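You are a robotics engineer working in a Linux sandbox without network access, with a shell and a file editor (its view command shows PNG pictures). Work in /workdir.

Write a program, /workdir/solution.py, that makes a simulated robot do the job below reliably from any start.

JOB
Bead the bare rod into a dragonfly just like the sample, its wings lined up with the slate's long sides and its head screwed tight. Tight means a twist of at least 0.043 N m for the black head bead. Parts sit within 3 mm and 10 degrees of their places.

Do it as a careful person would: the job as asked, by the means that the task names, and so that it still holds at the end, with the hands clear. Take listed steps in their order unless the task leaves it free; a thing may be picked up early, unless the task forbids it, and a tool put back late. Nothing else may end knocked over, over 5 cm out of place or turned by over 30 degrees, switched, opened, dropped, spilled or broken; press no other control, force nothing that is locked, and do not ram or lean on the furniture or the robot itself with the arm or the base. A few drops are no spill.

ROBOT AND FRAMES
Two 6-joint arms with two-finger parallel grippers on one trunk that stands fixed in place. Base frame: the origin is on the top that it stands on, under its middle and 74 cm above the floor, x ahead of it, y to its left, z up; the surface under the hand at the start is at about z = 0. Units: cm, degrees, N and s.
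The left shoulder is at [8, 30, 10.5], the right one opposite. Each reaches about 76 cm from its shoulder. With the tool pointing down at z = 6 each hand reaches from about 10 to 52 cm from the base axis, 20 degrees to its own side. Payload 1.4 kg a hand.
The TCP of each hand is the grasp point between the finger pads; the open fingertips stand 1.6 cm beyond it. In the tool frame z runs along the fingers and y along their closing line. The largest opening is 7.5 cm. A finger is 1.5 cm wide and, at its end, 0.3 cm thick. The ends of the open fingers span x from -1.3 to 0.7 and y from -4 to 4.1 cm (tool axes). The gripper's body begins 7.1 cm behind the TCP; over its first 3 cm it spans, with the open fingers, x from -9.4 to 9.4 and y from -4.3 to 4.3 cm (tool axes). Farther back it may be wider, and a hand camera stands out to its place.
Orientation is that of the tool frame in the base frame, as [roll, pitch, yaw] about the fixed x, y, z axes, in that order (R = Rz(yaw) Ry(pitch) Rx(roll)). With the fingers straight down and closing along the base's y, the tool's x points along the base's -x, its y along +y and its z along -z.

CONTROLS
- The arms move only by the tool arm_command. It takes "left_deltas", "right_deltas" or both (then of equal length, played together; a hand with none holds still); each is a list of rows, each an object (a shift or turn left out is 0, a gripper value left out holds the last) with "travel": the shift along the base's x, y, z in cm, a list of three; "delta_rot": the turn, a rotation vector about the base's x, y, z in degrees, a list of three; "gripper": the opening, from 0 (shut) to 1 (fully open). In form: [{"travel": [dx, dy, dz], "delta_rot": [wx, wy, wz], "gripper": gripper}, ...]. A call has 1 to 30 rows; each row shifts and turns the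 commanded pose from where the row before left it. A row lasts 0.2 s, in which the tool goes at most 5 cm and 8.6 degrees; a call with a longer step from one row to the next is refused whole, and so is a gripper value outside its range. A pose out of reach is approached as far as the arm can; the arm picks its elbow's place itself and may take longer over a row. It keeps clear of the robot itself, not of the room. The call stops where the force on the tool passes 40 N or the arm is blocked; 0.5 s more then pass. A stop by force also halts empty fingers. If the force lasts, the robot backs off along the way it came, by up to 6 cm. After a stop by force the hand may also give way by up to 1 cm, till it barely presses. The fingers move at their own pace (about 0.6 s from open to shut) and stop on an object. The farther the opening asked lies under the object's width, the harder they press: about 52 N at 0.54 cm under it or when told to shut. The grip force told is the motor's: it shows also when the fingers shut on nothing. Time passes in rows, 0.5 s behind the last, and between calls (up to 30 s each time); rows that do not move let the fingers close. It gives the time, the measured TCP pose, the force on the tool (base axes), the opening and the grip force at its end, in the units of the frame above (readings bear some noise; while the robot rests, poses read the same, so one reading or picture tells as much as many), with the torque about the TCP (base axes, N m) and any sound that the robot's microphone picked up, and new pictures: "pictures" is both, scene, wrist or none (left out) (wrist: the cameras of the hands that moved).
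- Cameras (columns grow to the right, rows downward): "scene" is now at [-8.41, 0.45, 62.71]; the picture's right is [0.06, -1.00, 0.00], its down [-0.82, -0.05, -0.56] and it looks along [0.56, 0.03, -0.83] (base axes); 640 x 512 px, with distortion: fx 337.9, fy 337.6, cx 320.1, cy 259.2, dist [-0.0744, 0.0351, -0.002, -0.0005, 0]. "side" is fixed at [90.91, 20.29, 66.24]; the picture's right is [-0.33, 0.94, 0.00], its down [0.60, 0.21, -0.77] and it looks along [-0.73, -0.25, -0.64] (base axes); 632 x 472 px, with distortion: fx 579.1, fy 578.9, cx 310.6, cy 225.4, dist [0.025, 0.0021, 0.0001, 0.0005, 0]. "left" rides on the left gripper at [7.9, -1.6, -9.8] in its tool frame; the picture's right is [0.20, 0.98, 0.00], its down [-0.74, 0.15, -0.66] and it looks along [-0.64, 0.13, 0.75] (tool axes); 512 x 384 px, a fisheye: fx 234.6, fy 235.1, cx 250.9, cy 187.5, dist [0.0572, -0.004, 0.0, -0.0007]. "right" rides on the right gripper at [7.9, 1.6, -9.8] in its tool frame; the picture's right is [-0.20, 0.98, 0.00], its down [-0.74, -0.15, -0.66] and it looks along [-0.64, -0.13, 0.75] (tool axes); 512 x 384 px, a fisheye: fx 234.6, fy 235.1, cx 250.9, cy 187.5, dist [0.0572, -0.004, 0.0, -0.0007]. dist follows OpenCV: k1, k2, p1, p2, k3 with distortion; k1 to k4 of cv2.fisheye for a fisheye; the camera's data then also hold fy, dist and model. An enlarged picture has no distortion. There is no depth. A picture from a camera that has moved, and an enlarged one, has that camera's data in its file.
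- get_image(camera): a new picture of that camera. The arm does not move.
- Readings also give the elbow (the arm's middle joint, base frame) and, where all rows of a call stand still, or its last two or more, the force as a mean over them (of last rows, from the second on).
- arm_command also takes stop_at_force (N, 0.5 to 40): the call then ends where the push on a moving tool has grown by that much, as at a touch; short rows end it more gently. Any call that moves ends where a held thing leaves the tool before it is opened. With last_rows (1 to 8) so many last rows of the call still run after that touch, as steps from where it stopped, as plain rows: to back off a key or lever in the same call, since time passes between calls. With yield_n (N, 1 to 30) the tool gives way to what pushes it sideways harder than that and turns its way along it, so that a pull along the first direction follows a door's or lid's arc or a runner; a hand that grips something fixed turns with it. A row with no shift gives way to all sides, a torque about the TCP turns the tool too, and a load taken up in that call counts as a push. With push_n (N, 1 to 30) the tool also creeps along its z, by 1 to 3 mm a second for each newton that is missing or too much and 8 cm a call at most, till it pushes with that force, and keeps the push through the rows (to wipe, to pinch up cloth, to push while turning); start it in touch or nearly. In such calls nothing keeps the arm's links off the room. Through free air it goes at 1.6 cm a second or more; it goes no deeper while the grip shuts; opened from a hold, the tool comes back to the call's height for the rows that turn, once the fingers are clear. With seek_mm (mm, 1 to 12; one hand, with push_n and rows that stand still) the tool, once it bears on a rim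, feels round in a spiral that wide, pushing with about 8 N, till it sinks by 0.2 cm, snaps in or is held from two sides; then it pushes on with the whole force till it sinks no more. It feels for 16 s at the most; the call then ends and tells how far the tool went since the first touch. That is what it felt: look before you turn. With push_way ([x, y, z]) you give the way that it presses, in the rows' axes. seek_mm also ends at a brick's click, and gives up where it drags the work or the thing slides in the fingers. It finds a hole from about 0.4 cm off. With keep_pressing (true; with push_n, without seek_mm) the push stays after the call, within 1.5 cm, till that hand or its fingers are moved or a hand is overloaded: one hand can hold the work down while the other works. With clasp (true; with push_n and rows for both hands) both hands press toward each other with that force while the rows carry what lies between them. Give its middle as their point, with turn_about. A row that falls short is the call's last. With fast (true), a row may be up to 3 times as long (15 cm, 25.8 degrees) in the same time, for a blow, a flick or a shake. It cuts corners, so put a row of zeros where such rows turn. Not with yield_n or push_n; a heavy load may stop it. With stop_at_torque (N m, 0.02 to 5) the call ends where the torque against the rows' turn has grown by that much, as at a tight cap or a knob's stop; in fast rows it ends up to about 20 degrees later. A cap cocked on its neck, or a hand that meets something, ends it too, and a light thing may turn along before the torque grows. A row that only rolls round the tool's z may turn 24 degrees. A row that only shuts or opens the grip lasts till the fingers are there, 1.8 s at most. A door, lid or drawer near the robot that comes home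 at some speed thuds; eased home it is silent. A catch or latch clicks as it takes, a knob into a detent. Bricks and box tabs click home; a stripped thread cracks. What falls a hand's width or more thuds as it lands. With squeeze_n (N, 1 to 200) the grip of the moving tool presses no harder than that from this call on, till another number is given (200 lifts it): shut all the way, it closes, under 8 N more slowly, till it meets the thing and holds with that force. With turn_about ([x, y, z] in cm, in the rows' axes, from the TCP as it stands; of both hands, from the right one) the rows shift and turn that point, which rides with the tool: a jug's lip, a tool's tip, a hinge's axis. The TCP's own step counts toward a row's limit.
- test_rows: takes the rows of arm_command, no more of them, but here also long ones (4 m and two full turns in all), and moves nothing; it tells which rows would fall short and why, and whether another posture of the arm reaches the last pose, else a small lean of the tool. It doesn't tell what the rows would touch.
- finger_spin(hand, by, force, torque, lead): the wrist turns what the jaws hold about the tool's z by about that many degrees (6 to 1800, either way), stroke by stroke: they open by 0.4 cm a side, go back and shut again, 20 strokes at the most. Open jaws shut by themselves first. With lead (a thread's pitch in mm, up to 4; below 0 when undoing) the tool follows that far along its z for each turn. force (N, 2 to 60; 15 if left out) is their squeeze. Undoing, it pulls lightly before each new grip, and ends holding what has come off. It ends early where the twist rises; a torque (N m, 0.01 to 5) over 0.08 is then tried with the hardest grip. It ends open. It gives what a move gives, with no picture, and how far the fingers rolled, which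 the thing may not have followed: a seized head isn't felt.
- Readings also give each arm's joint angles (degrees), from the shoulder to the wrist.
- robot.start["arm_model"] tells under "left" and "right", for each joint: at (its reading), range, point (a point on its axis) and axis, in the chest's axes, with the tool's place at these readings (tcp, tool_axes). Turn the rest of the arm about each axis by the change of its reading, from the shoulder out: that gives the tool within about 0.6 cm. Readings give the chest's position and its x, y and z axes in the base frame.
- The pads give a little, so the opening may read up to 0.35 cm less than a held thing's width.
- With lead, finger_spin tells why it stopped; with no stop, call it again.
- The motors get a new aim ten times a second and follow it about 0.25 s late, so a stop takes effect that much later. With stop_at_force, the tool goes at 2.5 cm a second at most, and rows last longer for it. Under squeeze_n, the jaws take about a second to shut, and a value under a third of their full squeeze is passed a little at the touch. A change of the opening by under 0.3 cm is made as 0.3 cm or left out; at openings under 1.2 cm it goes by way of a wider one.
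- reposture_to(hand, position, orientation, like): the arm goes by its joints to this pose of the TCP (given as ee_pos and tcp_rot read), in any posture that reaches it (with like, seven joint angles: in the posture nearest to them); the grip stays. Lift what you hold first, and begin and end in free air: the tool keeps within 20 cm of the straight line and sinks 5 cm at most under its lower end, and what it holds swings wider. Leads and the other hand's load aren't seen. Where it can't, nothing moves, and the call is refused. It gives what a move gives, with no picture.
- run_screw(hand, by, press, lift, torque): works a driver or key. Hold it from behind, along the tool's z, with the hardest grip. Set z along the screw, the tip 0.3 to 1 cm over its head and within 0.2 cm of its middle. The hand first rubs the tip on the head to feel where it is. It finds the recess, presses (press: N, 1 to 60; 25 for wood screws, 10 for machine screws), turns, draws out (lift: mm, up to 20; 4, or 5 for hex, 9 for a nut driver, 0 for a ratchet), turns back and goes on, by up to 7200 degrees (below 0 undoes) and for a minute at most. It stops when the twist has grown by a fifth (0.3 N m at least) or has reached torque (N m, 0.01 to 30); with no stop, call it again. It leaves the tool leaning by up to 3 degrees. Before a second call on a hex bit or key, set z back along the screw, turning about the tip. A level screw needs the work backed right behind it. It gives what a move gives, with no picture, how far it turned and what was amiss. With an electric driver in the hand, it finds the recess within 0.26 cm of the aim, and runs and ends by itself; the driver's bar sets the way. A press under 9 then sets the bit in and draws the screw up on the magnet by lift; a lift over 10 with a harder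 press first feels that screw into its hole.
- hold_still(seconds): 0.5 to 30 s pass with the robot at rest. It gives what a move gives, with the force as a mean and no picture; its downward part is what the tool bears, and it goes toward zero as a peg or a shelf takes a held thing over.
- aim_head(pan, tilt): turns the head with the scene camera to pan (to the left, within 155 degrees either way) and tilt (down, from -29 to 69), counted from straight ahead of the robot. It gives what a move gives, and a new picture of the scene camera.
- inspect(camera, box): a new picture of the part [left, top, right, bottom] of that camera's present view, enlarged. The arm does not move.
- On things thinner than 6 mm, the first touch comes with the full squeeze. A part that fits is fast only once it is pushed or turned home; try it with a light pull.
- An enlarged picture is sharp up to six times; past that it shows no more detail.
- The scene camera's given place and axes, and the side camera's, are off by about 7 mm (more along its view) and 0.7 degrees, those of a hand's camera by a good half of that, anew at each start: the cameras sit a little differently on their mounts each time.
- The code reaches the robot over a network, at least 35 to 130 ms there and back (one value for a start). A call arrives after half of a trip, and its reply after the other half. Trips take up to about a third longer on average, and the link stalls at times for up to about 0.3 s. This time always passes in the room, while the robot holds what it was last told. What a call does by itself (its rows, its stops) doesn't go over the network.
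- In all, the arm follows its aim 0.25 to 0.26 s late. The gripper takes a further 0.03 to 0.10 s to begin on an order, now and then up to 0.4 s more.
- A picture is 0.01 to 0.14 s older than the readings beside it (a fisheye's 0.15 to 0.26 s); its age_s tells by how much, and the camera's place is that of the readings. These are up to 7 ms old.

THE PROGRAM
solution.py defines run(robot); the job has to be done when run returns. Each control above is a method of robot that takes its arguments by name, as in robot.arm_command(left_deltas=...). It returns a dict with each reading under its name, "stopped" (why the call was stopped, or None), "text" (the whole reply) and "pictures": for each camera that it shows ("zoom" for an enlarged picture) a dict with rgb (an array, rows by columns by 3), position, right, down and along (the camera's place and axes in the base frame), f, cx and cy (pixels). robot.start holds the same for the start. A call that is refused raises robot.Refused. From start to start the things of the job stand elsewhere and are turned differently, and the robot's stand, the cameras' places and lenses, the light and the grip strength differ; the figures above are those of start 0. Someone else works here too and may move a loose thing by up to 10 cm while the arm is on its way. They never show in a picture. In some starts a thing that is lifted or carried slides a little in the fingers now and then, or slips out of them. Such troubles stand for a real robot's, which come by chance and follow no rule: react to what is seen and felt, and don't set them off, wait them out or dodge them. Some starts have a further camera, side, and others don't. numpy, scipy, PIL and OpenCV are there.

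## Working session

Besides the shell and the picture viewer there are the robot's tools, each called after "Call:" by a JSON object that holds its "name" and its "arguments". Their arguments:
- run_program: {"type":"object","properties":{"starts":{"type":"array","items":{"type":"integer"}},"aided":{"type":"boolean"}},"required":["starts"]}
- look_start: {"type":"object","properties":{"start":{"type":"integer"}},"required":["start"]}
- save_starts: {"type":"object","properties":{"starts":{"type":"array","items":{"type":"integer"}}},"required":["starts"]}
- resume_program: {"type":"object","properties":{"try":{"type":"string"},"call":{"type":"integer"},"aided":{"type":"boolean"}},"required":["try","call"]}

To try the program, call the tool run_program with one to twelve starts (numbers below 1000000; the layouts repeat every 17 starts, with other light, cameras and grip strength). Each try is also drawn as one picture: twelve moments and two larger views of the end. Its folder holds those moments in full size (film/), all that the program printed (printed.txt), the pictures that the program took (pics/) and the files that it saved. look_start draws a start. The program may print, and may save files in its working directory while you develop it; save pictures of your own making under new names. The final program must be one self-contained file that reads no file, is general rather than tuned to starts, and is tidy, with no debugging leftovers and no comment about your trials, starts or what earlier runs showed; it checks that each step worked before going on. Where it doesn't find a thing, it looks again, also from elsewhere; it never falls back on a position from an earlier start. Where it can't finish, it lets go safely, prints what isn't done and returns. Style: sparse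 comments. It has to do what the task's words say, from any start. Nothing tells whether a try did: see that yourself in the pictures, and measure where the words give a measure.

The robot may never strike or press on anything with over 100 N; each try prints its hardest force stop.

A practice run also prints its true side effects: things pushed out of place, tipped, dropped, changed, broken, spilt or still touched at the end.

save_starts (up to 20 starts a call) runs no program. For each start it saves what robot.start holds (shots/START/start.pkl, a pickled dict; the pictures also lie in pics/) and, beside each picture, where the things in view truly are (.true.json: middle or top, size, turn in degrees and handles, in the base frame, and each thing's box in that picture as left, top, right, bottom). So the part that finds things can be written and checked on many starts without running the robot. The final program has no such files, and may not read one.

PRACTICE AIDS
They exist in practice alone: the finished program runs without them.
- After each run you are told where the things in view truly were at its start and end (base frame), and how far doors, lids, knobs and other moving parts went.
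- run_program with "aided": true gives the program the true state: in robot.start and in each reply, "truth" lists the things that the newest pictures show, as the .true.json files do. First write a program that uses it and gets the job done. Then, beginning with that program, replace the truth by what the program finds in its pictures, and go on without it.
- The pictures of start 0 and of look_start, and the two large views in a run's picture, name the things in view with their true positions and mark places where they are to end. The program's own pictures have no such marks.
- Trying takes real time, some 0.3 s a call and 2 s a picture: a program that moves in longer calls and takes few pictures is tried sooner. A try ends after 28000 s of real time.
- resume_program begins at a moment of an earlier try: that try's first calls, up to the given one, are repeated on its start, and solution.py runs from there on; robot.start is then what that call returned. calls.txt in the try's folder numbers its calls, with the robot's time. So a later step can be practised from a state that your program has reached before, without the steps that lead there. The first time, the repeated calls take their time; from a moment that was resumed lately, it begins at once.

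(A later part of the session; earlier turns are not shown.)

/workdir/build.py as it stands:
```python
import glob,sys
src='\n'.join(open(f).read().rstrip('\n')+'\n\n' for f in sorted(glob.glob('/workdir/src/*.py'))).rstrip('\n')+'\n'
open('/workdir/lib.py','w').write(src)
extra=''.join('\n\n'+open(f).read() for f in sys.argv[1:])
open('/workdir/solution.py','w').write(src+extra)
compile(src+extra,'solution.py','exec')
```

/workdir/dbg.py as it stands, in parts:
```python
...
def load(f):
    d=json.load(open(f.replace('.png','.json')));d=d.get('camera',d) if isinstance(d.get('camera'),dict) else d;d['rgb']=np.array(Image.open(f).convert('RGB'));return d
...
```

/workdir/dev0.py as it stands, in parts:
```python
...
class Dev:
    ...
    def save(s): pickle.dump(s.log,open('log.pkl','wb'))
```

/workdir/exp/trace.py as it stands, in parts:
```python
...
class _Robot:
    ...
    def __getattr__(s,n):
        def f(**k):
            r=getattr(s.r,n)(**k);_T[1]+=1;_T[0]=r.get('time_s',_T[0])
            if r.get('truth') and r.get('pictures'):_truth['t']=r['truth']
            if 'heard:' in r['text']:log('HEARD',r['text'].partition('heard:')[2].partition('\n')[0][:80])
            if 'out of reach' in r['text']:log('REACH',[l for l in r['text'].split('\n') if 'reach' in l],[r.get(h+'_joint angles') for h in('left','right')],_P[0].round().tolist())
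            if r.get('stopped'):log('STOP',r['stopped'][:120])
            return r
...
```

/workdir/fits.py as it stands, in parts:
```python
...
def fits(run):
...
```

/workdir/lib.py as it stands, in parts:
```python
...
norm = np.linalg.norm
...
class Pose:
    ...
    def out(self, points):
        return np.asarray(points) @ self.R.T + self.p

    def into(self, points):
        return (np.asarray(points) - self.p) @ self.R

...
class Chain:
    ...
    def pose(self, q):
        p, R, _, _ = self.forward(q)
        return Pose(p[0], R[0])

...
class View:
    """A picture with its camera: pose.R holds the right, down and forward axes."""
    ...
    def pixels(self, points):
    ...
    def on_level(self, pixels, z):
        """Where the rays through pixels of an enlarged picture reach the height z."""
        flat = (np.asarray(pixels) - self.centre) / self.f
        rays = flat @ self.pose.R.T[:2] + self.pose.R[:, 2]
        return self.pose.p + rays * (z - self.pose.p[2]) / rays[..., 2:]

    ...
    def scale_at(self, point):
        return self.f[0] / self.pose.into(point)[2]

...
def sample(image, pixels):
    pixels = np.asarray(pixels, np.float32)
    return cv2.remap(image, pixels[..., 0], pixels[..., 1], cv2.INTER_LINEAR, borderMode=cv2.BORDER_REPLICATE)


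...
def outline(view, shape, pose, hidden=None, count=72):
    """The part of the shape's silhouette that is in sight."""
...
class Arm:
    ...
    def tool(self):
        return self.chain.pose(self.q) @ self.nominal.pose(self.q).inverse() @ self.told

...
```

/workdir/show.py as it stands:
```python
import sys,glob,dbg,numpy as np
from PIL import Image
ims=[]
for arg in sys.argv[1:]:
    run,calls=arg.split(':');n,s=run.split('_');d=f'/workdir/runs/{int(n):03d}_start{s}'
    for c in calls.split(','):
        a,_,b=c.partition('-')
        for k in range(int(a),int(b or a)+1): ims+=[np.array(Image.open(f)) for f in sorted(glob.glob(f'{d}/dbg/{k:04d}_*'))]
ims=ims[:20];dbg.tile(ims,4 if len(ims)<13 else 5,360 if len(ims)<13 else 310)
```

```bash
cd /workdir && cut -c1-260 runs/021_start14/log.txt; sed -n 24,70p runs/021_start14/calls.txt | cut -c1-160
```

```text
10#19 survey [37.53  6.16  1.  ]z[0. 0. 1.]x-1 [37.35  5.14  2.8 ]z[0. 0. 1.]x-1 [] pink[18.  21.1  2.9]t0s1.3 orange[36.9 18.6  1.6]t0s1.2 red[22.  -1.7  1.6]t0s1.2 yellow[54.1  3.5  1.7]t0s1.2 purple[34.1 13.   1.7]t0s1.2 green[67.9  3.4  1.6]t0s1.2 gold[64.
25#22 find_tip  L -> True [-0.02 -0.   -0.08]
33#27 find_tip  R -> True [-0.03  0.04 -0.05]
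33#28 get_acquainted  -> None [('publgrblgrorgopitewhgohe', np.float32(0.7)), ('publgrblgrorgopitewhgohe', np.float32(0.24)), ('publgrblgrorgopitewhgohe', np.float32(0.45))][array([ 0.59, -0.4 , -1.17, -1.48, -0.36, -0.91, -0.58, -0.62,  0.24]), array([ 0.34, 
33#28 choose_grasp  pink[17.97 21.12  2.85]z[-0. -0.  1.]x19s1.26 -> G(5.8 l pink az29 t47 sl0 w3.2) 
33#28 choose_grasp  orange[36.93 18.61  1.63]z[-0. -0.  1.]x0s1.23 -> G(0.2 l orange az-11 t40 sl0 w3.4) 
33#28 choose_grasp  purple[34.1  13.03  1.71]z[0. 0. 1.]x0s1.21 -> G(0.3 l purple az-31 t35 sl0 w3.0) 
33#28 choose_grasp  green[67.92  3.43  1.64]z[ 0. -0.  1.]x0s1.20 -> G(11.3 l green az-22 t50 sl0 w3.2) 
33#28 choose_grasp  gold[64.38  8.15  1.6 ]z[0. 0. 1.]x-0s1.19 -> G(0.3 l gold az-1 t40 sl0 w3.5) 
33#28 choose_grasp  gold[19.67  6.26  1.39]z[-0. -0.  1.]x0s1.19 -> G(1.1 l gold az-62 t35 sl0 w3.5) 
33#28 choose_grasp  blue[12.12  9.76  1.61]z[0. 0. 1.]x-0s1.19 -> G(2.0 r blue az-261 t40 sl0 w3.2) 
33#28 choose_grasp  blue[32.23 22.79  0.62]z[0. 0. 1.]x0s1.18 -> G(0.1 l blue az-19 t40 sl0 w3.2) 
33#28 choose_grasp  teal[12.1   5.85  1.67]z[0. 0. 1.]x-0s1.13 -> G(1.9 r teal az-263 t40 sl0 w3.9) 
33#28 choose_grasp  white[20.73 15.88  2.82]z[-0. -0.  1.]x-0s1.11 -> G(3.4 l white az-0 t28 sl0 w3.2) 
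33#28 choose_grasp  green[15.53 -9.97  0.61]z[ 0. -0.  1.]x0s1.11 -> G(1.8 l green az-74 t35 sl0 w3.2) 
33#28 choose_grasp  head[34.8  -1.35  2.13]z[-0. -0.  1.]x-0s0.99 -> G(0.7 r head az60 t40 sl0 w3.9) 
33#28 choose_grasp  purple[34.1  13.03  1.71]z[0. 0. 1.]x0s1.21 0.00 -> G(0.3 l purple az-31 t35 sl0 w3.0) 
46#30 examine L purple[34.1  13.03  1.71]z[0. 0. 1.]x0s1.21 !! the purple bead is not where it was
46#30 add_part  0.00 !! the purple bead is not where it was
55#45 survey [37.52  6.17  1.  ]z[0. 0. 1.]x-1 [37.35  5.14  2.8 ]z[0. 0. 1.]x-1 ['pu', 'te', 'gr', 'pi'] pink[18.  21.1  2.8]t0s1.3 orange[36.9 18.6  1.6]t0s1.2 purple[27.   9.3  1.7]t0s1.2 red[22.  -1.7  1.6]t0s1.2 yellow[54.1  3.5  1.7]t0s1.2 gold[64.4  8.2
66#47 shows_threaded  L -> False TRUE slate [37.5, 5.5, 9.5] y0.0 t0 | purple [26.9, 9.5, 1.8] y-33.0 t0 | pink [18.0, 21.4, 1.7] y21.0 t7 | white [20.5, 16.0, 3.5] y0.0 t0
68#48 STOP stopped in row 4 (left hand): the arm was blocked; the commanded pose is now the measured one
70#49 STOP stopped in row 4 (left hand): the arm was blocked; the commanded pose is now the measured one
74#63 survey [37.51  6.2   1.  ]z[0. 0. 1.]x-1 [37.34  5.17  2.8 ]z[0. 0. 1.]x-1 ['pu', 'te', 'gr', 'pi'] pink[18.  21.2  2.8]t0s1.3 orange[36.9 18.7  1.6]t0s1.2 red[22.  -1.7  1.6]t0s1.2 yellow[54.   3.5  1.7]t0s1.2 purple[27.   9.3  1.7]t0s1.2 green[67.9  3.
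83#64 STOP stopped in row 10 (left hand): the arm was blocked; the commanded pose is now the measured one
86#65 end
24 29.3 s arm_command
25 33.2 s arm_command
26 33.4 s inspect
27 33.7 s inspect
28 34.0 s inspect
29 46.5 s arm_command
30 46.6 s inspect
31 50.8 s arm_command
32 54.2 s arm_command
33 55.3 s aim_head
34 55.5 s inspect
35 55.6 s inspect
36 55.8 s inspect
37 56.0 s inspect
38 56.1 s inspect
39 56.2 s inspect
40 56.4 s inspect
41 56.5 s inspect
42 56.7 s inspect
43 56.9 s inspect
44 57.0 s inspect
45 57.2 s inspect
46 66.5 s arm_command
47 66.6 s inspect
48 68.2 s arm_command
49 69.5 s arm_command
50 72.5 s arm_command
51 73.6 s aim_head
52 73.8 s inspect
53 74.0 s inspect
54 74.2 s inspect
55 74.3 s inspect
56 74.4 s inspect
57 74.6 s inspect
58 74.7 s inspect
59 74.9 s inspect
60 75.0 s inspect
61 75.2 s inspect
62 75.4 s inspect
63 75.5 s inspect
64 82.8 s arm_command
65 85.8 s arm_command
```

View /workdir/runs/021_start14/film.png

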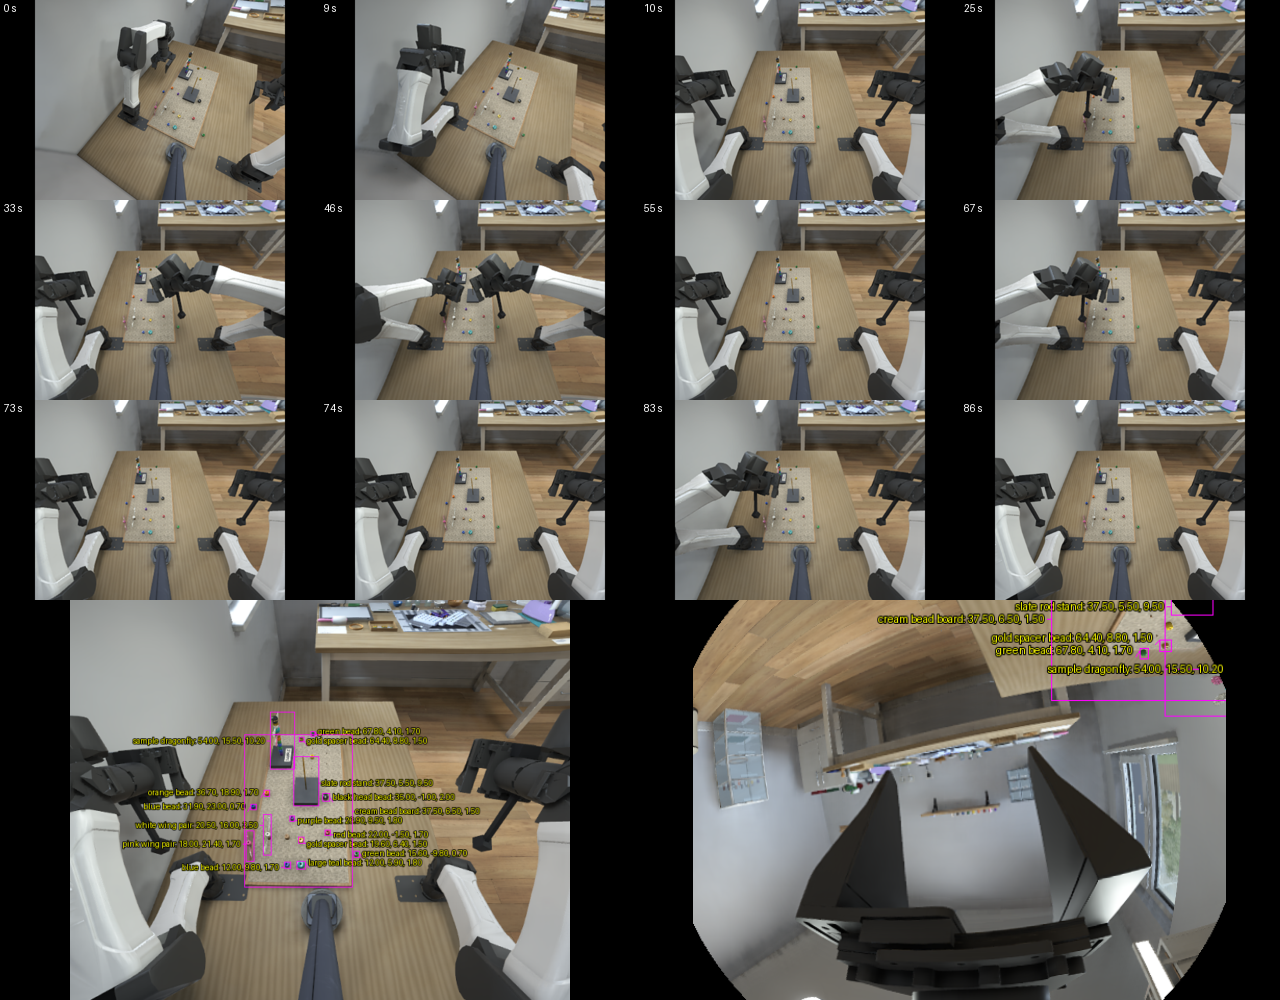

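```bash
cd /workdir && cat > exp/pr.py <<'E'
def run(robot):
    print(robot.start['text'])
    r=robot.aim_head(pan=80,tilt=45)
    r=robot.aim_head(pan=0,tilt=69)
E
python build.py exp/pr.py; sed -i "s/log('STOP',r\['stopped'\]\[:120\])/log('STOP',r['stopped'][:120],[(r.get(h+'_joint angles'),r.get(h+'_elbow'),r.get(h+'_wrist_force')) for h in('left','right')],_P[0].round().tolist()[:14])/" exp/trace.py; grep -v choose_grasp runs/021_start5/log.txt | cut -c1-200 | sed -n 2,75p
```

```text
23#22 find_tip  L -> True [-0.01 -0.03  0.04]
32#27 find_tip  R -> True [ 0.   -0.01 -0.01]
32#28 get_acquainted  -> None [('publgrblgrorgopitewhgohe', np.float32(0.49)), ('publgrblgrorgopitewhgohe', np.float32(0.65)), ('whpublgrblgoorgopiteyehe', np.float32(0.06))][array([ 0.03,  0.11,  0.1
50#32 examine L purple[ 35.51 -14.84   1.72]z[-0. -0.  1.]x-0s1.24 -> [ 35.39 -15.04   2.05]z[0.01 0.03 1.  ]x-0 TRUE purple [35.7, -14.5, 1.8] y127.0 t0
64#37 sink l 0.62 b-0.15 got 0.05 r53 sink_to
65#38 sink l 0.57 b0.00 got 0.13 r53 sink_to
66#39 sink l 0.44 b0.15 got 0.08 r53 sink_to
68#40 sink l 0.36 b0.30 got 0.36 r53 sink_to
68#41 close_in L purple [ 35.44 -14.92   1.73]z[-0. -0.  1.]x-0 [0.03 0.77 1.06]z[-0.03 -0.73 -0.68]x88 -> [ 35.52 -15.12   1.7 ]z[-0. -0.  1.]x-0 corner [ 35.35 -14.79   1.2 ] miss [-0.09  0.06  0.01
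74#45 look_at_load L -> None purple[0.08 0.01 1.47]z[-0.73 -0.   -0.68]x89s1.00 w1.21
95#50 look_at_load L -> None purple[0.08 0.1  1.45]z[-0.73 -0.   -0.68]x89s1.00 w1.21
95#51 find_tip  R -> True [ 0.02 -0.03 -0.02]
95#52 find_tip  L -> True [0.1  0.18 0.06]
98#55 measure_gap  L -> None ax[-0.01 -0.  ] TRUE slate [42.5, -5.5, 9.5] y180.0 t0 | purple [41.8, -5.4, 20.3] y-177.0 t1
98#56 look_at_load L -> None purple[0.08 0.05 1.45]z[-0.73 -0.   -0.68]x89s1.00 w1.21
98#57 find_tip  R -> True [ 0.02 -0.04 -0.04]
98#58 find_tip  L -> True [0.08 0.14 0.02]
101#61 measure_gap  L -> None ax[-0. -0.] TRUE slate [42.5, -5.5, 9.5] y180.0 t0 | purple [41.9, -5.0, 20.2] y-180.0 t1
101#62 look_at_load L -> None purple[0.09 0.03 1.44]z[-0.73 -0.   -0.68]x89s1.00 w1.21
101#63 find_tip  R -> True [ 0.02 -0.04 -0.06]
101#64 find_tip  L -> True [0.02 0.03 0.03]
104#67 measure_gap  L -> None ax[0. 0.] TRUE slate [42.5, -5.5, 9.5] y180.0 t0 | purple [41.8, -5.1, 20.1] y-174.0 t1
104#68 look_at_load L -> None purple[0.09 0.12 1.44]z[-0.73 -0.   -0.68]x89s1.00 w1.21
104#69 find_tip  R -> True [ 0.02 -0.05 -0.08]
104#70 find_tip  L -> True [-0.02 -0.06  0.01]
107#73 measure_gap  L -> None ax[-0.01  0.  ] TRUE slate [42.5, -5.5, 9.5] y180.0 t0 | purple [41.8, -5.3, 20.3] y177.0 t1
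107#74 look_at_load L -> None purple[0.1  0.07 1.42]z[-0.73 -0.   -0.68]x89s1.00 w1.21
107#75 find_tip  R -> True [ 0.02 -0.05 -0.09]
107#76 find_tip  L -> True [0.06 0.09 0.01]
110#79 measure_gap  L -> None ax[0.   0.01] TRUE slate [42.5, -5.5, 9.5] y180.0 t0 | purple [41.9, -5.2, 20.1] y-171.0 t1
110#80 look_at_load L -> None purple[0.09 0.04 1.44]z[-0.73 -0.   -0.68]x89s1.00 w1.21
110#80 add_part  0.00 !! the purple bead could not be lined up with the rod
116#82 look_at_load L -> None purple[0.09 0.04 1.44]z[-0.73 -0.   -0.68]x89s1.00 w1.21
120#84 sink l 0.40 b0.00 got 0.12 r31 touch_down
121#85 sink l 0.40 b0.30 got -0.00 r31 touch_down
121#85 touch_down L 2.50 -> True 
123#86 sink l -0.10 b0.00 got -0.28 r31 set_down
126#88 set_down  L -> None 
137#103 survey [42.21 -6.81  1.  ]z[0. 0. 1.]x-0 [42.08 -5.79  2.8 ]z[0. 0. 1.]x-0 ['pu'] pink[ 64.9 -23.1   1.9]t0s1.3 blue[35.3  6.5  1.6]t0s1.3 yellow[25.8 -4.3  1.6]t0s1.2 green[40.1  1.8  1.6]t0s
147#105 shows_threaded  L -> False TRUE slate [42.5, -5.5, 9.5] y-180.0 t0 | purple [16.7, 0.3, 1.8] y146.0 t0 | pink [64.8, -22.6, 1.7] y45.0 t7 | white [59.5, -16.0, 3.5] y-180.0 t0
154#108 shows_threaded  R -> False TRUE slate [42.5, -5.5, 9.5] y-180.0 t0 | purple [16.7, 0.3, 1.8] y146.0 t0 | pink [64.8, -22.6, 1.7] y45.0 t7 | white [59.5, -16.0, 3.5] y-180.0 t0
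160#111 examine R purple[16.51  0.06  1.74]z[ 0. -0.  1.]x-0s1.16 -> [16.56  0.42  1.97]z[-0.    0.04  1.  ]x0 TRUE purple [16.7, 0.3, 1.8] y146.0 t0
169#116 sink r 1.04 b-0.15 got 1.14 r31 sink_to
169#117 close_in R purple [16.5   0.15  1.88]z[ 0. -0.  1.]x1 [-0.19 -0.68  1.09]z[ 0.19  0.67 -0.72]x-106 -> [16.71  0.32  1.82]z[ 0. -0.  1.]x1 corner [16.59  0.13  1.18] miss [ 0.11  0.08 -0.17] er
176#121 look_at_load R -> None purple[ 0.15 -0.12  1.32]z[-0.69  0.   -0.72]x-102s1.00 w1.18
185#124 look_at_load R -> None purple[ 0.07 -0.11  1.36]z[-0.69  0.   -0.72]x-102s1.00 w1.21
185#125 find_tip  L -> True [0.05 0.07 0.02]
185#126 find_tip  R -> True [ 0.08 -0.09  0.13]
188#129 measure_gap  R -> None ax[0.01 0.01] TRUE slate [42.5, -5.5, 9.5] y-180.0 t0 | purple [41.6, -5.5, 20.0] y81.0 t1
188#130 look_at_load R -> None purple[ 0.09 -0.06  1.37]z[-0.69  0.   -0.72]x-102s1.00 w1.18
188#131 find_tip  L -> True [ 0.02  0.04 -0.01]
188#132 find_tip  R -> True [ 0.04 -0.04  0.04]
191#135 measure_gap  R -> None ax[ 0.01 -0.  ] TRUE slate [42.5, -5.5, 9.5] y-180.0 t0 | purple [41.7, -5.7, 20.1] y78.0 t1
191#136 look_at_load R -> None purple[ 0.09 -0.07  1.37]z[-0.69  0.   -0.72]x-102s1.00 w1.18
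191#137 find_tip  L -> True [ 0.01  0.02 -0.04]
191#138 find_tip  R -> True [0.02 0.03 0.03]
194#141 measure_gap  R -> None ax[0.01 0.  ] TRUE slate [42.5, -5.5, 9.5] y-180.0 t0 | purple [41.7, -5.5, 20.1] y84.0 t1
194#142 look_at_load R -> None purple[ 0.12 -0.02  1.36]z[-0.69  0.   -0.72]x-102s1.00 w1.18
194#143 find_tip  L -> True [-0.    0.01 -0.05]
194#144 find_tip  R -> True [ 0.08 -0.13  0.04]
197#147 measure_gap  R -> [-0.49 -0.52  0.97] ax[0.01 0.01] TRUE slate [42.5, -5.5, 9.5] y-180.0 t0 | purple [41.9, -6.0, 19.8] y75.0 t1
215#153 measure_gap  R -> [-0.09  0.09  0.81] ax[-0.02 -0.01] TRUE slate [42.5, -5.5, 9.5] y-180.0 t0 | purple [42.3, -5.4, 19.6] y75.0 t3
225#157 measure_gap  R -> None ax[-0.02 -0.01] TRUE slate [42.5, -5.5, 9.5] y-180.0 t0 | purple [42.3, -5.5, 19.4] y75.0 t3
225#158 look_at_load R -> None purple[ 0.12 -0.02  1.36]z[-0.69  0.   -0.72]x-102s1.00 w1.18
225#159 find_tip  L -> True [ 0.1  -0.09 -0.34]
225#160 find_tip  R -> True [ 0.61  0.12 -0.11]
228#163 measure_gap  R -> None ax[0.01 0.01] TRUE slate [42.5, -5.5, 9.5] y-180.0 t0 | purple [42.4, -5.5, 19.8] y87.0 t1
228#164 look_at_load R -> None purple[ 0.06 -0.11  1.38]z[-0.69  0.   -0.72]x-102s1.00 w1.18
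228#164 add_part  0.50 !! the purple bead could not be lined up with the rod
240#166 look_at_load R -> None purple[ 0.08 -0.05  1.39]z[-0.69  0.   -0.72]x-102s1.00 w1.18
243#168 sink r 0.40 b0.00 got 0.48 r33 touch_down
245#169 sink r 0.40 b0.00 got 0.31 r33 touch_down
246#170 sink r 0.40 b0.00 got 0.16 r33 touch_down
248#171 sink r 0.40 b0.00 got -0.00 r33 touch_down
```

Call:
{"name": "resume_program", "arguments": {"try": "021_start14", "call": 48}}

```text
start 14: the program ran to its end; ended at 72 s after 2 calls; force stops 0; side effects: none; picture: runs/022_start14/film.png
truly, at the start (base frame, cm): slate rod stand middle [37.5, 5.5, 9.5], turned 0.0 degrees; purple bead middle [33.9, 13.3, 1.8], turned -33.0 degrees; blue bead middle [31.9, 23.0, 0.7], turned 138.0 degrees; green bead middle [15.6, -9.8, 0.7], turned 128.0 degrees; blue bead middle [12.0, 9.8, 1.7], turned -131.0 degrees; green bead middle [67.8, 4.1, 1.7], turned -59.0 degrees; orange bead middle [36.7, 18.9, 1.7], turned -121.0 degrees; gold spacer bead middle [19.6, 6.4, 1.5], turned -44.0 degrees; pink wing pair middle [18.0, 21.4, 1.7], turned 21.0 degrees; large teal bead middle [12.0, 5.9, 1.8], turned 102.0 degrees; white wing pair middle [20.5, 16.0, 3.5], turned 0.0 degrees; gold spacer bead middle [64.4, 8.8, 1.5], turned 40.0 degrees; black head bead middle [35.0, -1.0, 2.0], turned 87.0 degrees; sample dragonfly middle [54.0, 15.5, 10.2], turned 0.0 degrees; cream bead board middle [37.5, 6.5, 1.5], turned 0.0 degrees; yellow bead middle [54.0, 4.0, 1.7], turned 0.0 degrees
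truly, at the end (base frame, cm): slate rod stand middle [37.5, 5.5, 9.5], turned 0.0 degrees; purple bead middle [26.9, 9.5, 1.8], turned -33.0 degrees; blue bead middle [31.9, 23.0, 0.7], turned 138.0 degrees; green bead middle [15.6, -9.8, 0.7], turned 128.0 degrees; blue bead middle [12.0, 9.8, 1.7], turned -131.0 degrees; green bead middle [67.8, 4.1, 1.7], turned -59.0 degrees; orange bead middle [36.7, 18.9, 1.7], turned -121.0 degrees; gold spacer bead middle [19.6, 6.4, 1.5], turned -44.0 degrees; pink wing pair middle [18.0, 21.4, 1.7], turned 21.0 degrees; large teal bead middle [12.0, 5.9, 1.8], turned 102.0 degrees; white wing pair middle [20.5, 16.0, 3.5], turned 0.0 degrees; gold spacer bead middle [64.4, 8.8, 1.5], turned 40.0 degrees; black head bead middle [35.0, -1.0, 2.0], turned 87.0 degrees; cream bead board middle [37.5, 6.5, 1.5], turned 0.0 degrees; red bead middle [22.0, -1.5, 1.7], turned 0.0 degrees; sample dragonfly middle [54.0, 15.5, 10.2], turned 0.0 degrees
time_s: 68.2
left_ee_pos: [26.24, 15.34, 19.57]
left_tcp_rot: [178.8, 41.7, 161.2]
left_wrist_force: [1.1, 3.2, 1.0]
left_wrist_torque: [0.07, 0.03, -0.07]
left_width: 7.47
left_gripper_force: 0.1
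left_joint angles: [44.5, -29.3, 0.0, 116.5, 54.4, 107.9, 19.8]
left_elbow: [-1.8, 37.59, 33.49]
right_ee_pos: [22.08, -33.46, 24.39]
right_tcp_rot: [179.5, 49.9, 169.0]
right_wrist_force: [-1.2, 0.2, 0.6]
right_wrist_torque: [0.0, -0.02, 0.01]
right_width: 7.5
right_gripper_force: 0.0
right_joint angles: [-15.2, -50.9, 0.0, 115.0, 66.1, 86.3, -2.7]
right_elbow: [-11.9, -25.1, 27.11]
left joints allow a turn about the tool's z of: [150.0, -100.0]
the left forearm leant on something, up to 23 N
chest position: [-0.01, 0.0, 10.49]
chest axes: [[1.0, 0.0, 0.0], [0.0, 1.0, 0.0], [0.0, 0.0, 1.0]]
head pan, tilt: [-0.1, 56.0]
stops so far: 1
stopped in row 4 (left hand): the arm was blocked; the commanded pose is now the measured one
```

```bash
cd /workdir && ls runs/022_start14/pics runs/022_start14/film shots/14/pics; rm -f v/m.png; python - <<'E'
from PIL import Image
import glob
F=sorted(glob.glob('runs/022_start14/pics/*scene.png'))[-2:]+sorted(glob.glob('shots/14/pics/*scene.png'))+sorted(glob.glob('shots/14/pics/*left.png'))
im=Image.new('RGB',(1280,1024))
for i,f in enumerate(F[:4]):im.paste(Image.open(f),(i%2*640,i//2*512))
im.save('v/m.png')
E
```

```text
runs/022_start14/film:
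00_0s.png
01_9s.png
02_25s.png
03_25s.png
04_33s.png
05_46s.png
06_54s.png
07_67s.png
08_70s.png
09_70s.png
10_72s.png
11_72s.png

runs/022_start14/pics:
056_scene.json
056_scene.png
057_scene.json
057_scene.png

shots/14/pics:
000_left.json
000_left.png
000_left.true.json
000_right.json
000_right.png
000_right.true.json
000_scene.json
000_scene.png
000_scene.true.json
000_side.json
000_side.png
000_side.true.json
```

View /workdir/v/m.png

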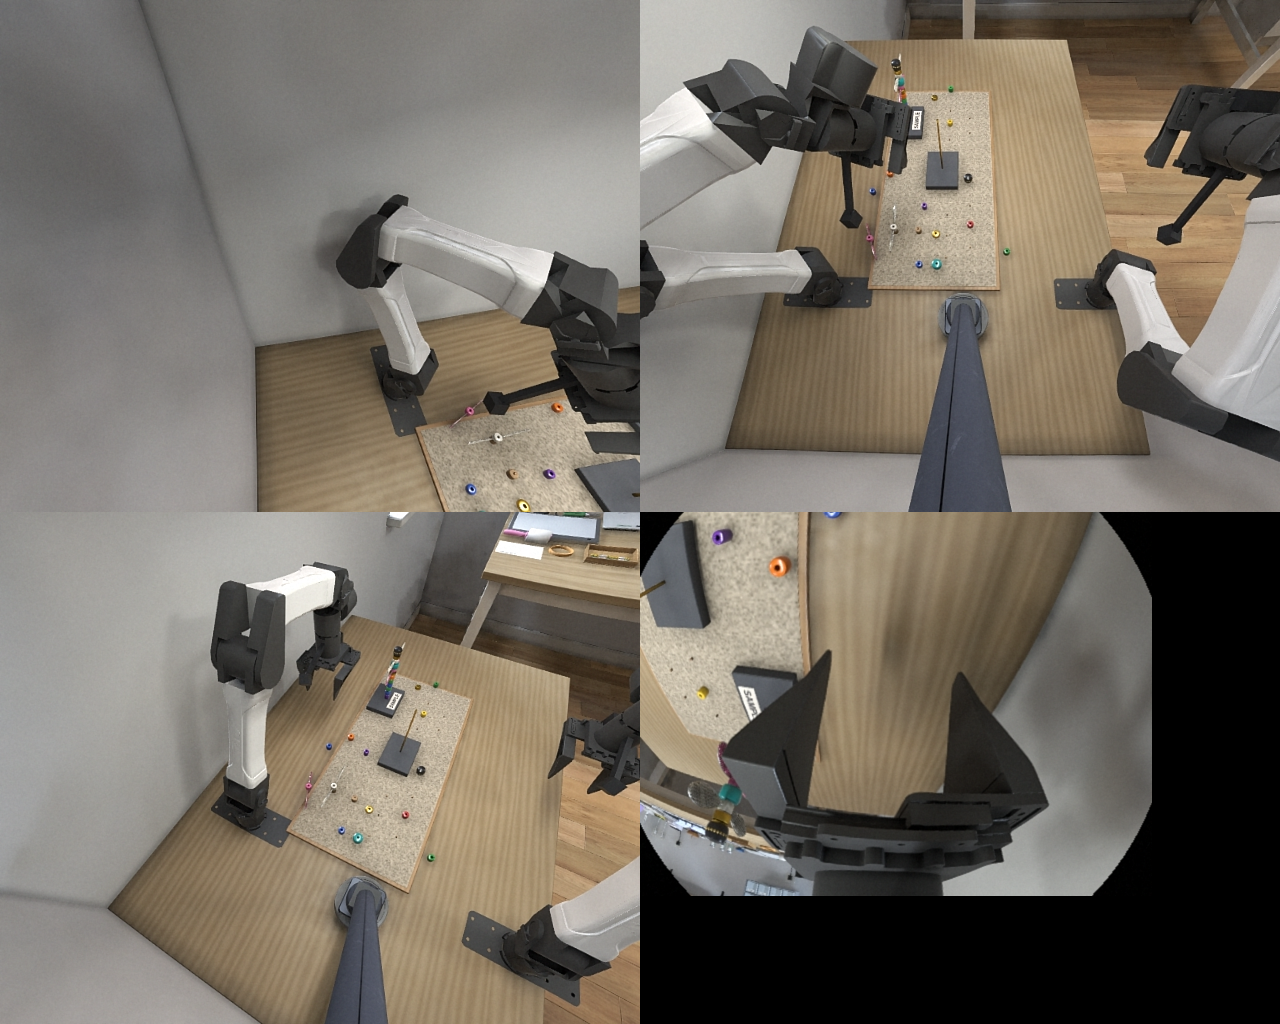

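```bash
cd /workdir && python build.py && rm -f v/m.png; ls shots; python - <<'E'
from lib import *
import json,glob,pickle
from PIL import Image,ImageDraw
def plan(v):
    g=np.dstack(np.meshgrid(np.arange(60,-60,-.6),np.arange(100,-40,-.6)))[...,::-1]
    g=np.dstack([g,0*g[...,0]]);px=v.pixels(g);im=sample(v.rgb,px);loc=v.pose.into(g)
    ok=np.all((px>0)&(px<v.size),2)&(loc[...,2]>0)&(norm(loc[...,:2],axis=2)<1.4*loc[...,2])
    im=Image.fromarray((im*ok[...,None]*255).astype(np.uint8));d=ImageDraw.Draw(im)
    for y in(40,-40):
        for r in range(0,234,8):d.point(((60-y)/.6,r),fill='red');d.point(((60-y)/.6,r+1),fill='red')
    return im
j=json.load(open('runs/022_start14/pics/057_scene.json'));j['rgb']=np.array(Image.open('runs/022_start14/pics/057_scene.png'))
print({k:j[k] for k in j if k!='rgb'})
v=View(j)
for px in [(86,448),(213,42),(150,245),(509,455),(427,40)]:
    u=cv2.undistortPoints(np.array([[px]],float),np.array([[v.f[0],0,v.centre[0]],[0,v.f[1],v.centre[1]],[0,0,1]]),np.array(v.dist))[0,0]
    print(px,v.on_level(u*v.f+v.centre,0))
S=sorted(int(f.split('/')[1]) for f in glob.glob('shots/*/start.pkl'))
M=Image.new('RGB',(200*7,234*4))
for i,s in enumerate(S[:28]):
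    im=plan(View(pickle.load(open(f'shots/{s}/start.pkl','rb'))['pictures']['scene']));ImageDraw.Draw(im).text((2,2),str(s),fill='yellow');M.paste(im,(i%7*200,i//7*234))
M.save('v/m.png')
E
```

```text
0
1
10
11
12
13
14
15
16
2
3
4
5
6
7
8
9
{'position': [-10.11, 0.0, 61.16], 'right': [0.0012, -1.0, 0.0], 'down': [-0.9316, -0.0011, -0.3635], 'along': [0.3635, 0.0004, -0.9316], 'f': 286.7, 'cx': 320.1, 'cy': 259.2, 'fy': 286.5, 'dist': [-0.0744, 0.0351, -0.002, -0.0005, 0], 'model': 'radial', 'age_s': 0.127}
(86, 448) [-24.58325803  43.98222711   0.        ]
(213, 42) [93.05077738 36.57816352  0.        ]
(150, 245) [17.29323081 40.63382227  0.        ]
(509, 455) [-2.56450695e+01 -3.53672665e+01 -7.10542736e-15]
(427, 40) [ 94.31416875 -36.54420026   0.        ]
```

View /workdir/v/m.png

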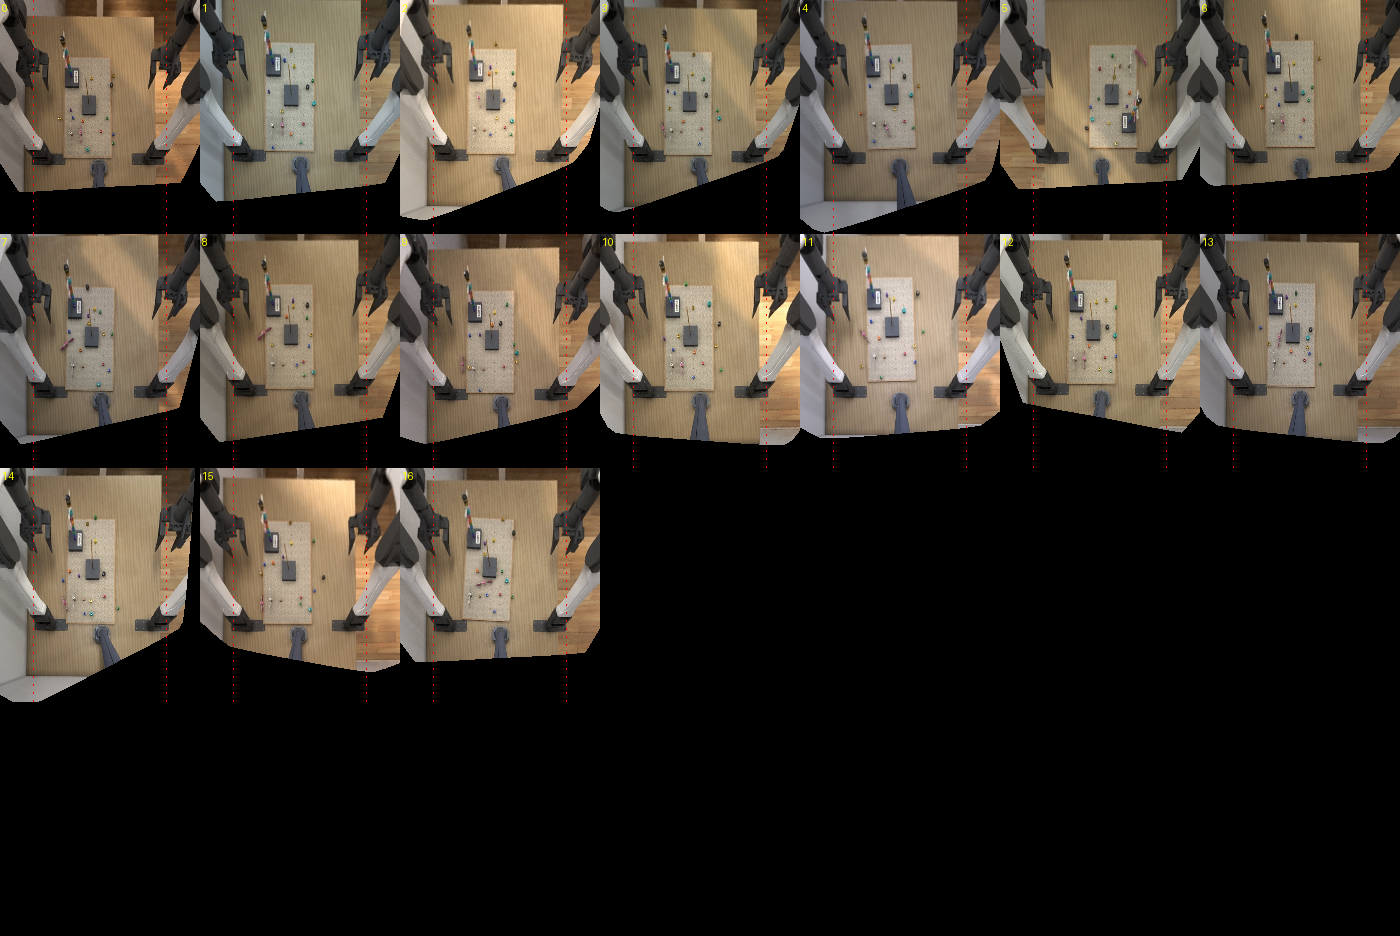

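```bash
cd /workdir && rm -f v/m.png; python show.py 21_5:51-55,128-129,156-157
```

```text
(no output)
```

View /workdir/v/m.png

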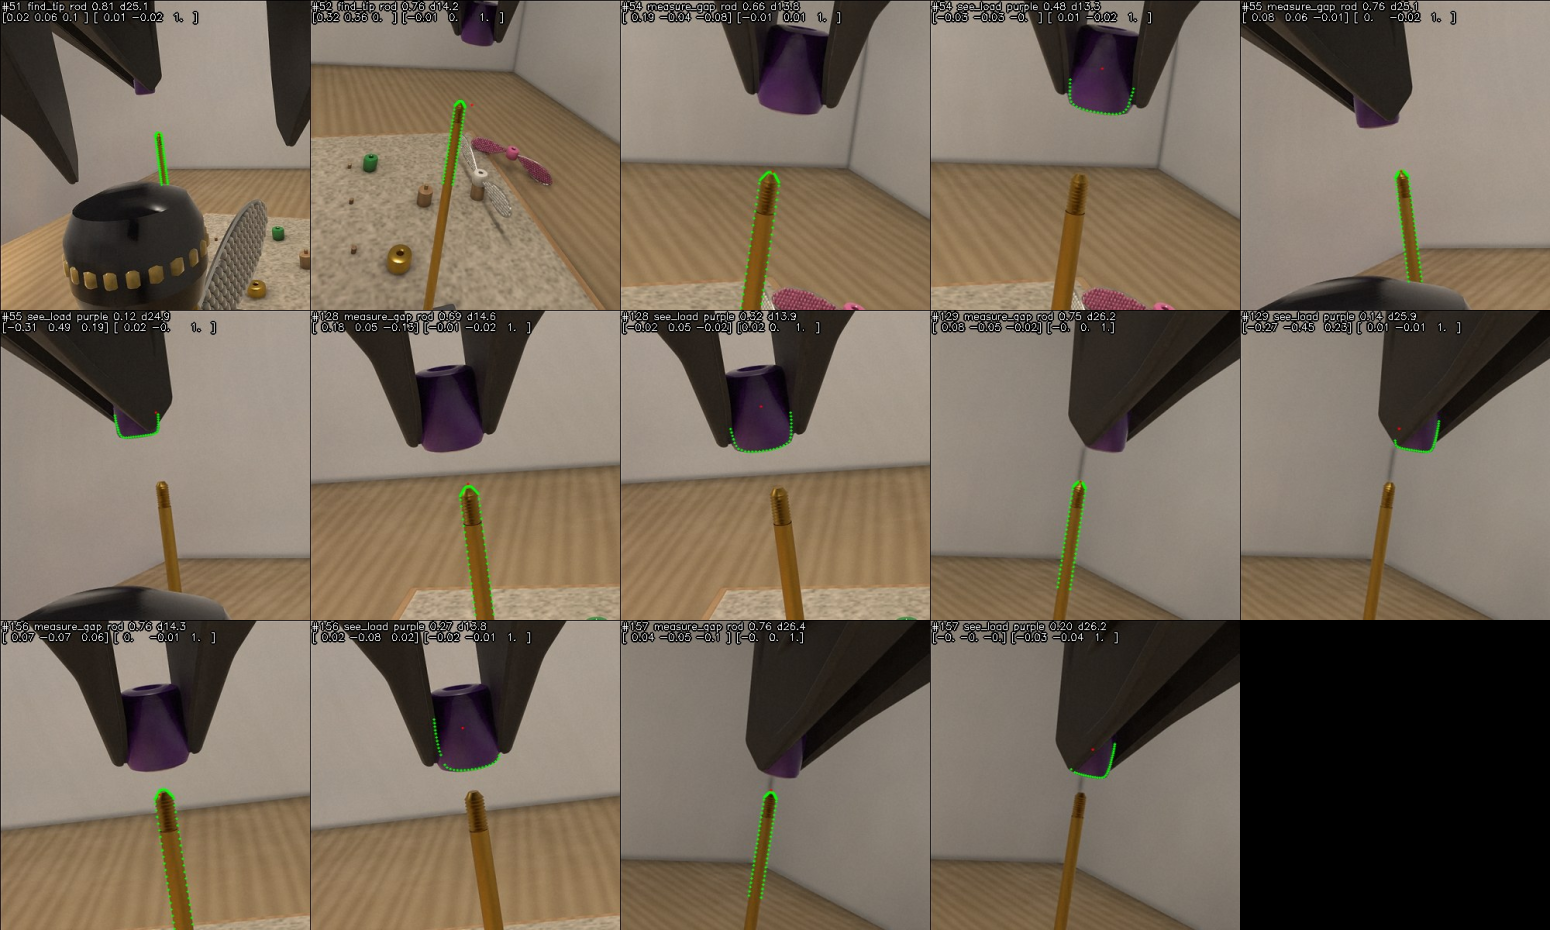

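```bash
cd /workdir && cat fits.py; cat > t27.py <<'E'
from fits import *
import collections,sys
def finger(s,name):
    st=pickle.load(open(f'/workdir/shots/{s}/start.pkl','rb'))
    class R:start=st
    a=Arm(R,name);v=a.lens
    P=np.array([[x,sd*(3.75+y),z] for sd in(1,-1) for x,y,z in [(.7,.3,-1.5),(.7,.4,-2.5),(.7,.5,-3.5),(-.5,0,-2),(-1,0,-3)]])
    c=np.median(sample(cv2.blur(v.rgb,(5,5)),v.pixels(a.tool.out(P))[None])[0],0);return c/c[1]
for run in '19_0 19_12 19_8 19_5 21_2 21_5 21_7 21_9 21_10 21_11 21_13 21_14 21_15 21_16'.split():
    s=int(run.split('_')[1]);print(run,'finger L',finger(s,'left').round(2),'R',finger(s,'right').round(2))
E
python t27.py
```

```text
from lib import *
import dbg,pickle,glob,functools
def rd(run):
    n,s=run.split('_');return f'/workdir/runs/{int(n):03d}_start{s}'
@functools.cache
def picmap(run):
    m={};k=0
    for l in open(rd(run)+'/calls.txt'):
        w=l.split()
        if w and w[0].isdigit() and w[3] in('inspect','aim_head','get_image'):k+=1;m[int(w[0])]=k
    return m
def view_of(run,call,pose=None):
    j,f,c,p,R,t=pickle.load(open(f'{rd(run)}/dbg/raw{call}.pkl','rb'))
    v=View(dict(rgb=cv2.imdecode(j,1)[...,::-1],f=f[0],fy=f[1],cx=c[0],cy=c[1]),pose or Pose(p,R));v.truth=t;return v
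class F: pass
def fits(run):
    f=open(rd(run)+'/fits.pkl','rb')
    while True:
        try:r=pickle.load(f)
        except EOFError:return
        x=F();x.fn,x.call,cam,n,h,g,x.args,x.hid,p,x.score,x.caller=r[:11]
        x.shape=rod_shape(h) if n=='rod' else SHAPES[n[:-1]].whole if n[-1]=='*' else SHAPES.get(n,SLATE);x.cam,x.guess,x.pose=Pose(*cam),Pose(*g),Pose(*p);x.run=run
        x.view=lambda x=x:view_of(run,x.call,x.cam)
        x.hidden=None
        if x.hid:
            a=F();a.tool=x.tool=Pose(*x.hid[:2]);a.width=x.width=x.hid[2];x.hidden=Arm.cover(a,*x.hid[3:])
        yield x
19_0 finger L [1.14 1.   0.79] R [1.15 1.   0.83]
19_12 finger L [1.04 1.   0.82] R [1.11 1.   0.87]
19_8 finger L [1.12 1.   0.86] R [1.12 1.   0.8 ]
19_5 finger L [1.17 1.   0.86] R [1.15 1.   0.84]
21_2 finger L [1.04 1.   0.91] R [1.03 1.   0.9 ]
21_5 finger L [1.17 1.   0.86] R [1.15 1.   0.84]
21_7 finger L [1.05 1.   0.93] R [1.1 1.  0.9]
21_9 finger L [1.07 1.   0.95] R [1.12 1.   0.92]
21_10 finger L [1.07 1.   0.92] R [1.17 1.   0.82]
21_11 finger L [1.11 1.   0.93] R [1.06 1.   0.93]
21_13 finger L [1.1  1.   0.92] R [1.09 1.   0.94]
21_14 finger L [1.05 1.   0.92] R [1.04 1.   0.86]
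21_15 finger L [1.08 1.   0.89] R [1.05 1.   0.92]
21_16 finger L [1.14 1.   0.86] R [1.2  1.   0.81]
```

```bash
cd /workdir && cat > t27.py <<'E'
from fits import *
import collections,sys
names='purple blue green orange gold pink teal rod'.split()
for run in '19_0 19_12 19_8 19_5 21_2 21_5 21_7 21_9 21_10 21_11 21_13 21_15 21_16'.split():
    H=collections.defaultdict(list)
    for x in fits(run):
        n=x.shape.name
        if n in names and x.score>.1 and x.caller in('see_load','look_at_load','close_in','measure_gap') and len(H[n])<25:
            v=x.view();sp,no=outline(v,x.shape,x.pose,x.hidden)
            px=v.pixels(sp)[:,None]-no[:,None]*np.array([[.2],[.4],[.6]])*min(x.shape.radius,.6)*v.scale_at(x.pose.p)
            c=np.median(sample(v.rgb,px).reshape(-1,3),0);H[n].append(cv2.cvtColor(c[None,None],cv2.COLOR_RGB2HSV)[0,0])
    print(run,' '.join(f'{n[:2]}:{np.percentile(np.array(h)[:,0],8):.0f}-{np.percentile(np.array(h)[:,0],92):.0f}s{np.percentile(np.array(h)[:,1],10):.2f}' for n,h in H.items() if h))
E
python t27.py
```

```text
19_0 pu:279-287s0.38 ro:37-39s0.73 bl:226-233s0.42 gr:104-114s0.45 or:21-24s0.70 go:37-41s0.71 pi:345-359s0.35 te:164-169s0.44
19_12 pu:272-282s0.45 ro:36-38s0.74 bl:226-232s0.44 gr:107-118s0.47 or:20-25s0.67 go:37-40s0.72 pi:341-347s0.43 te:165-173s0.49
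19_8 pu:284-295s0.33 ro:36-37s0.76 bl:228-236s0.39 gr:101-111s0.47 or:19-24s0.71 go:37-39s0.78 pi:349-353s0.47 te:162-166s0.41
19_5 pu:286-302s0.40 ro:36-37s0.77 bl:229-236s0.37 gr:99-106s0.49 or:19-23s0.73 pi:350-356s0.49 te:154-162s0.43 go:35-38s0.81
21_2 go:39-42s0.74 ro:39-41s0.68
21_5 pu:293-304s0.36 ro:36-37s0.76
21_7 te:170-173s0.49 ro:36-39s0.76
21_9 pu:275-277s0.47 ro:37-39s0.73 te:171-179s0.51
21_10 gr:111-115s0.44 ro:38-41s0.72
21_11 gr:113-116s0.45 ro:37-38s0.72
21_13 bl:229-230s0.49 ro:37-39s0.73
21_15 pu:272-284s0.35 ro:37-41s0.67 te:166-172s0.46 go:38-40s0.70
21_16 go:36-38s0.79 ro:35-35s0.76
```

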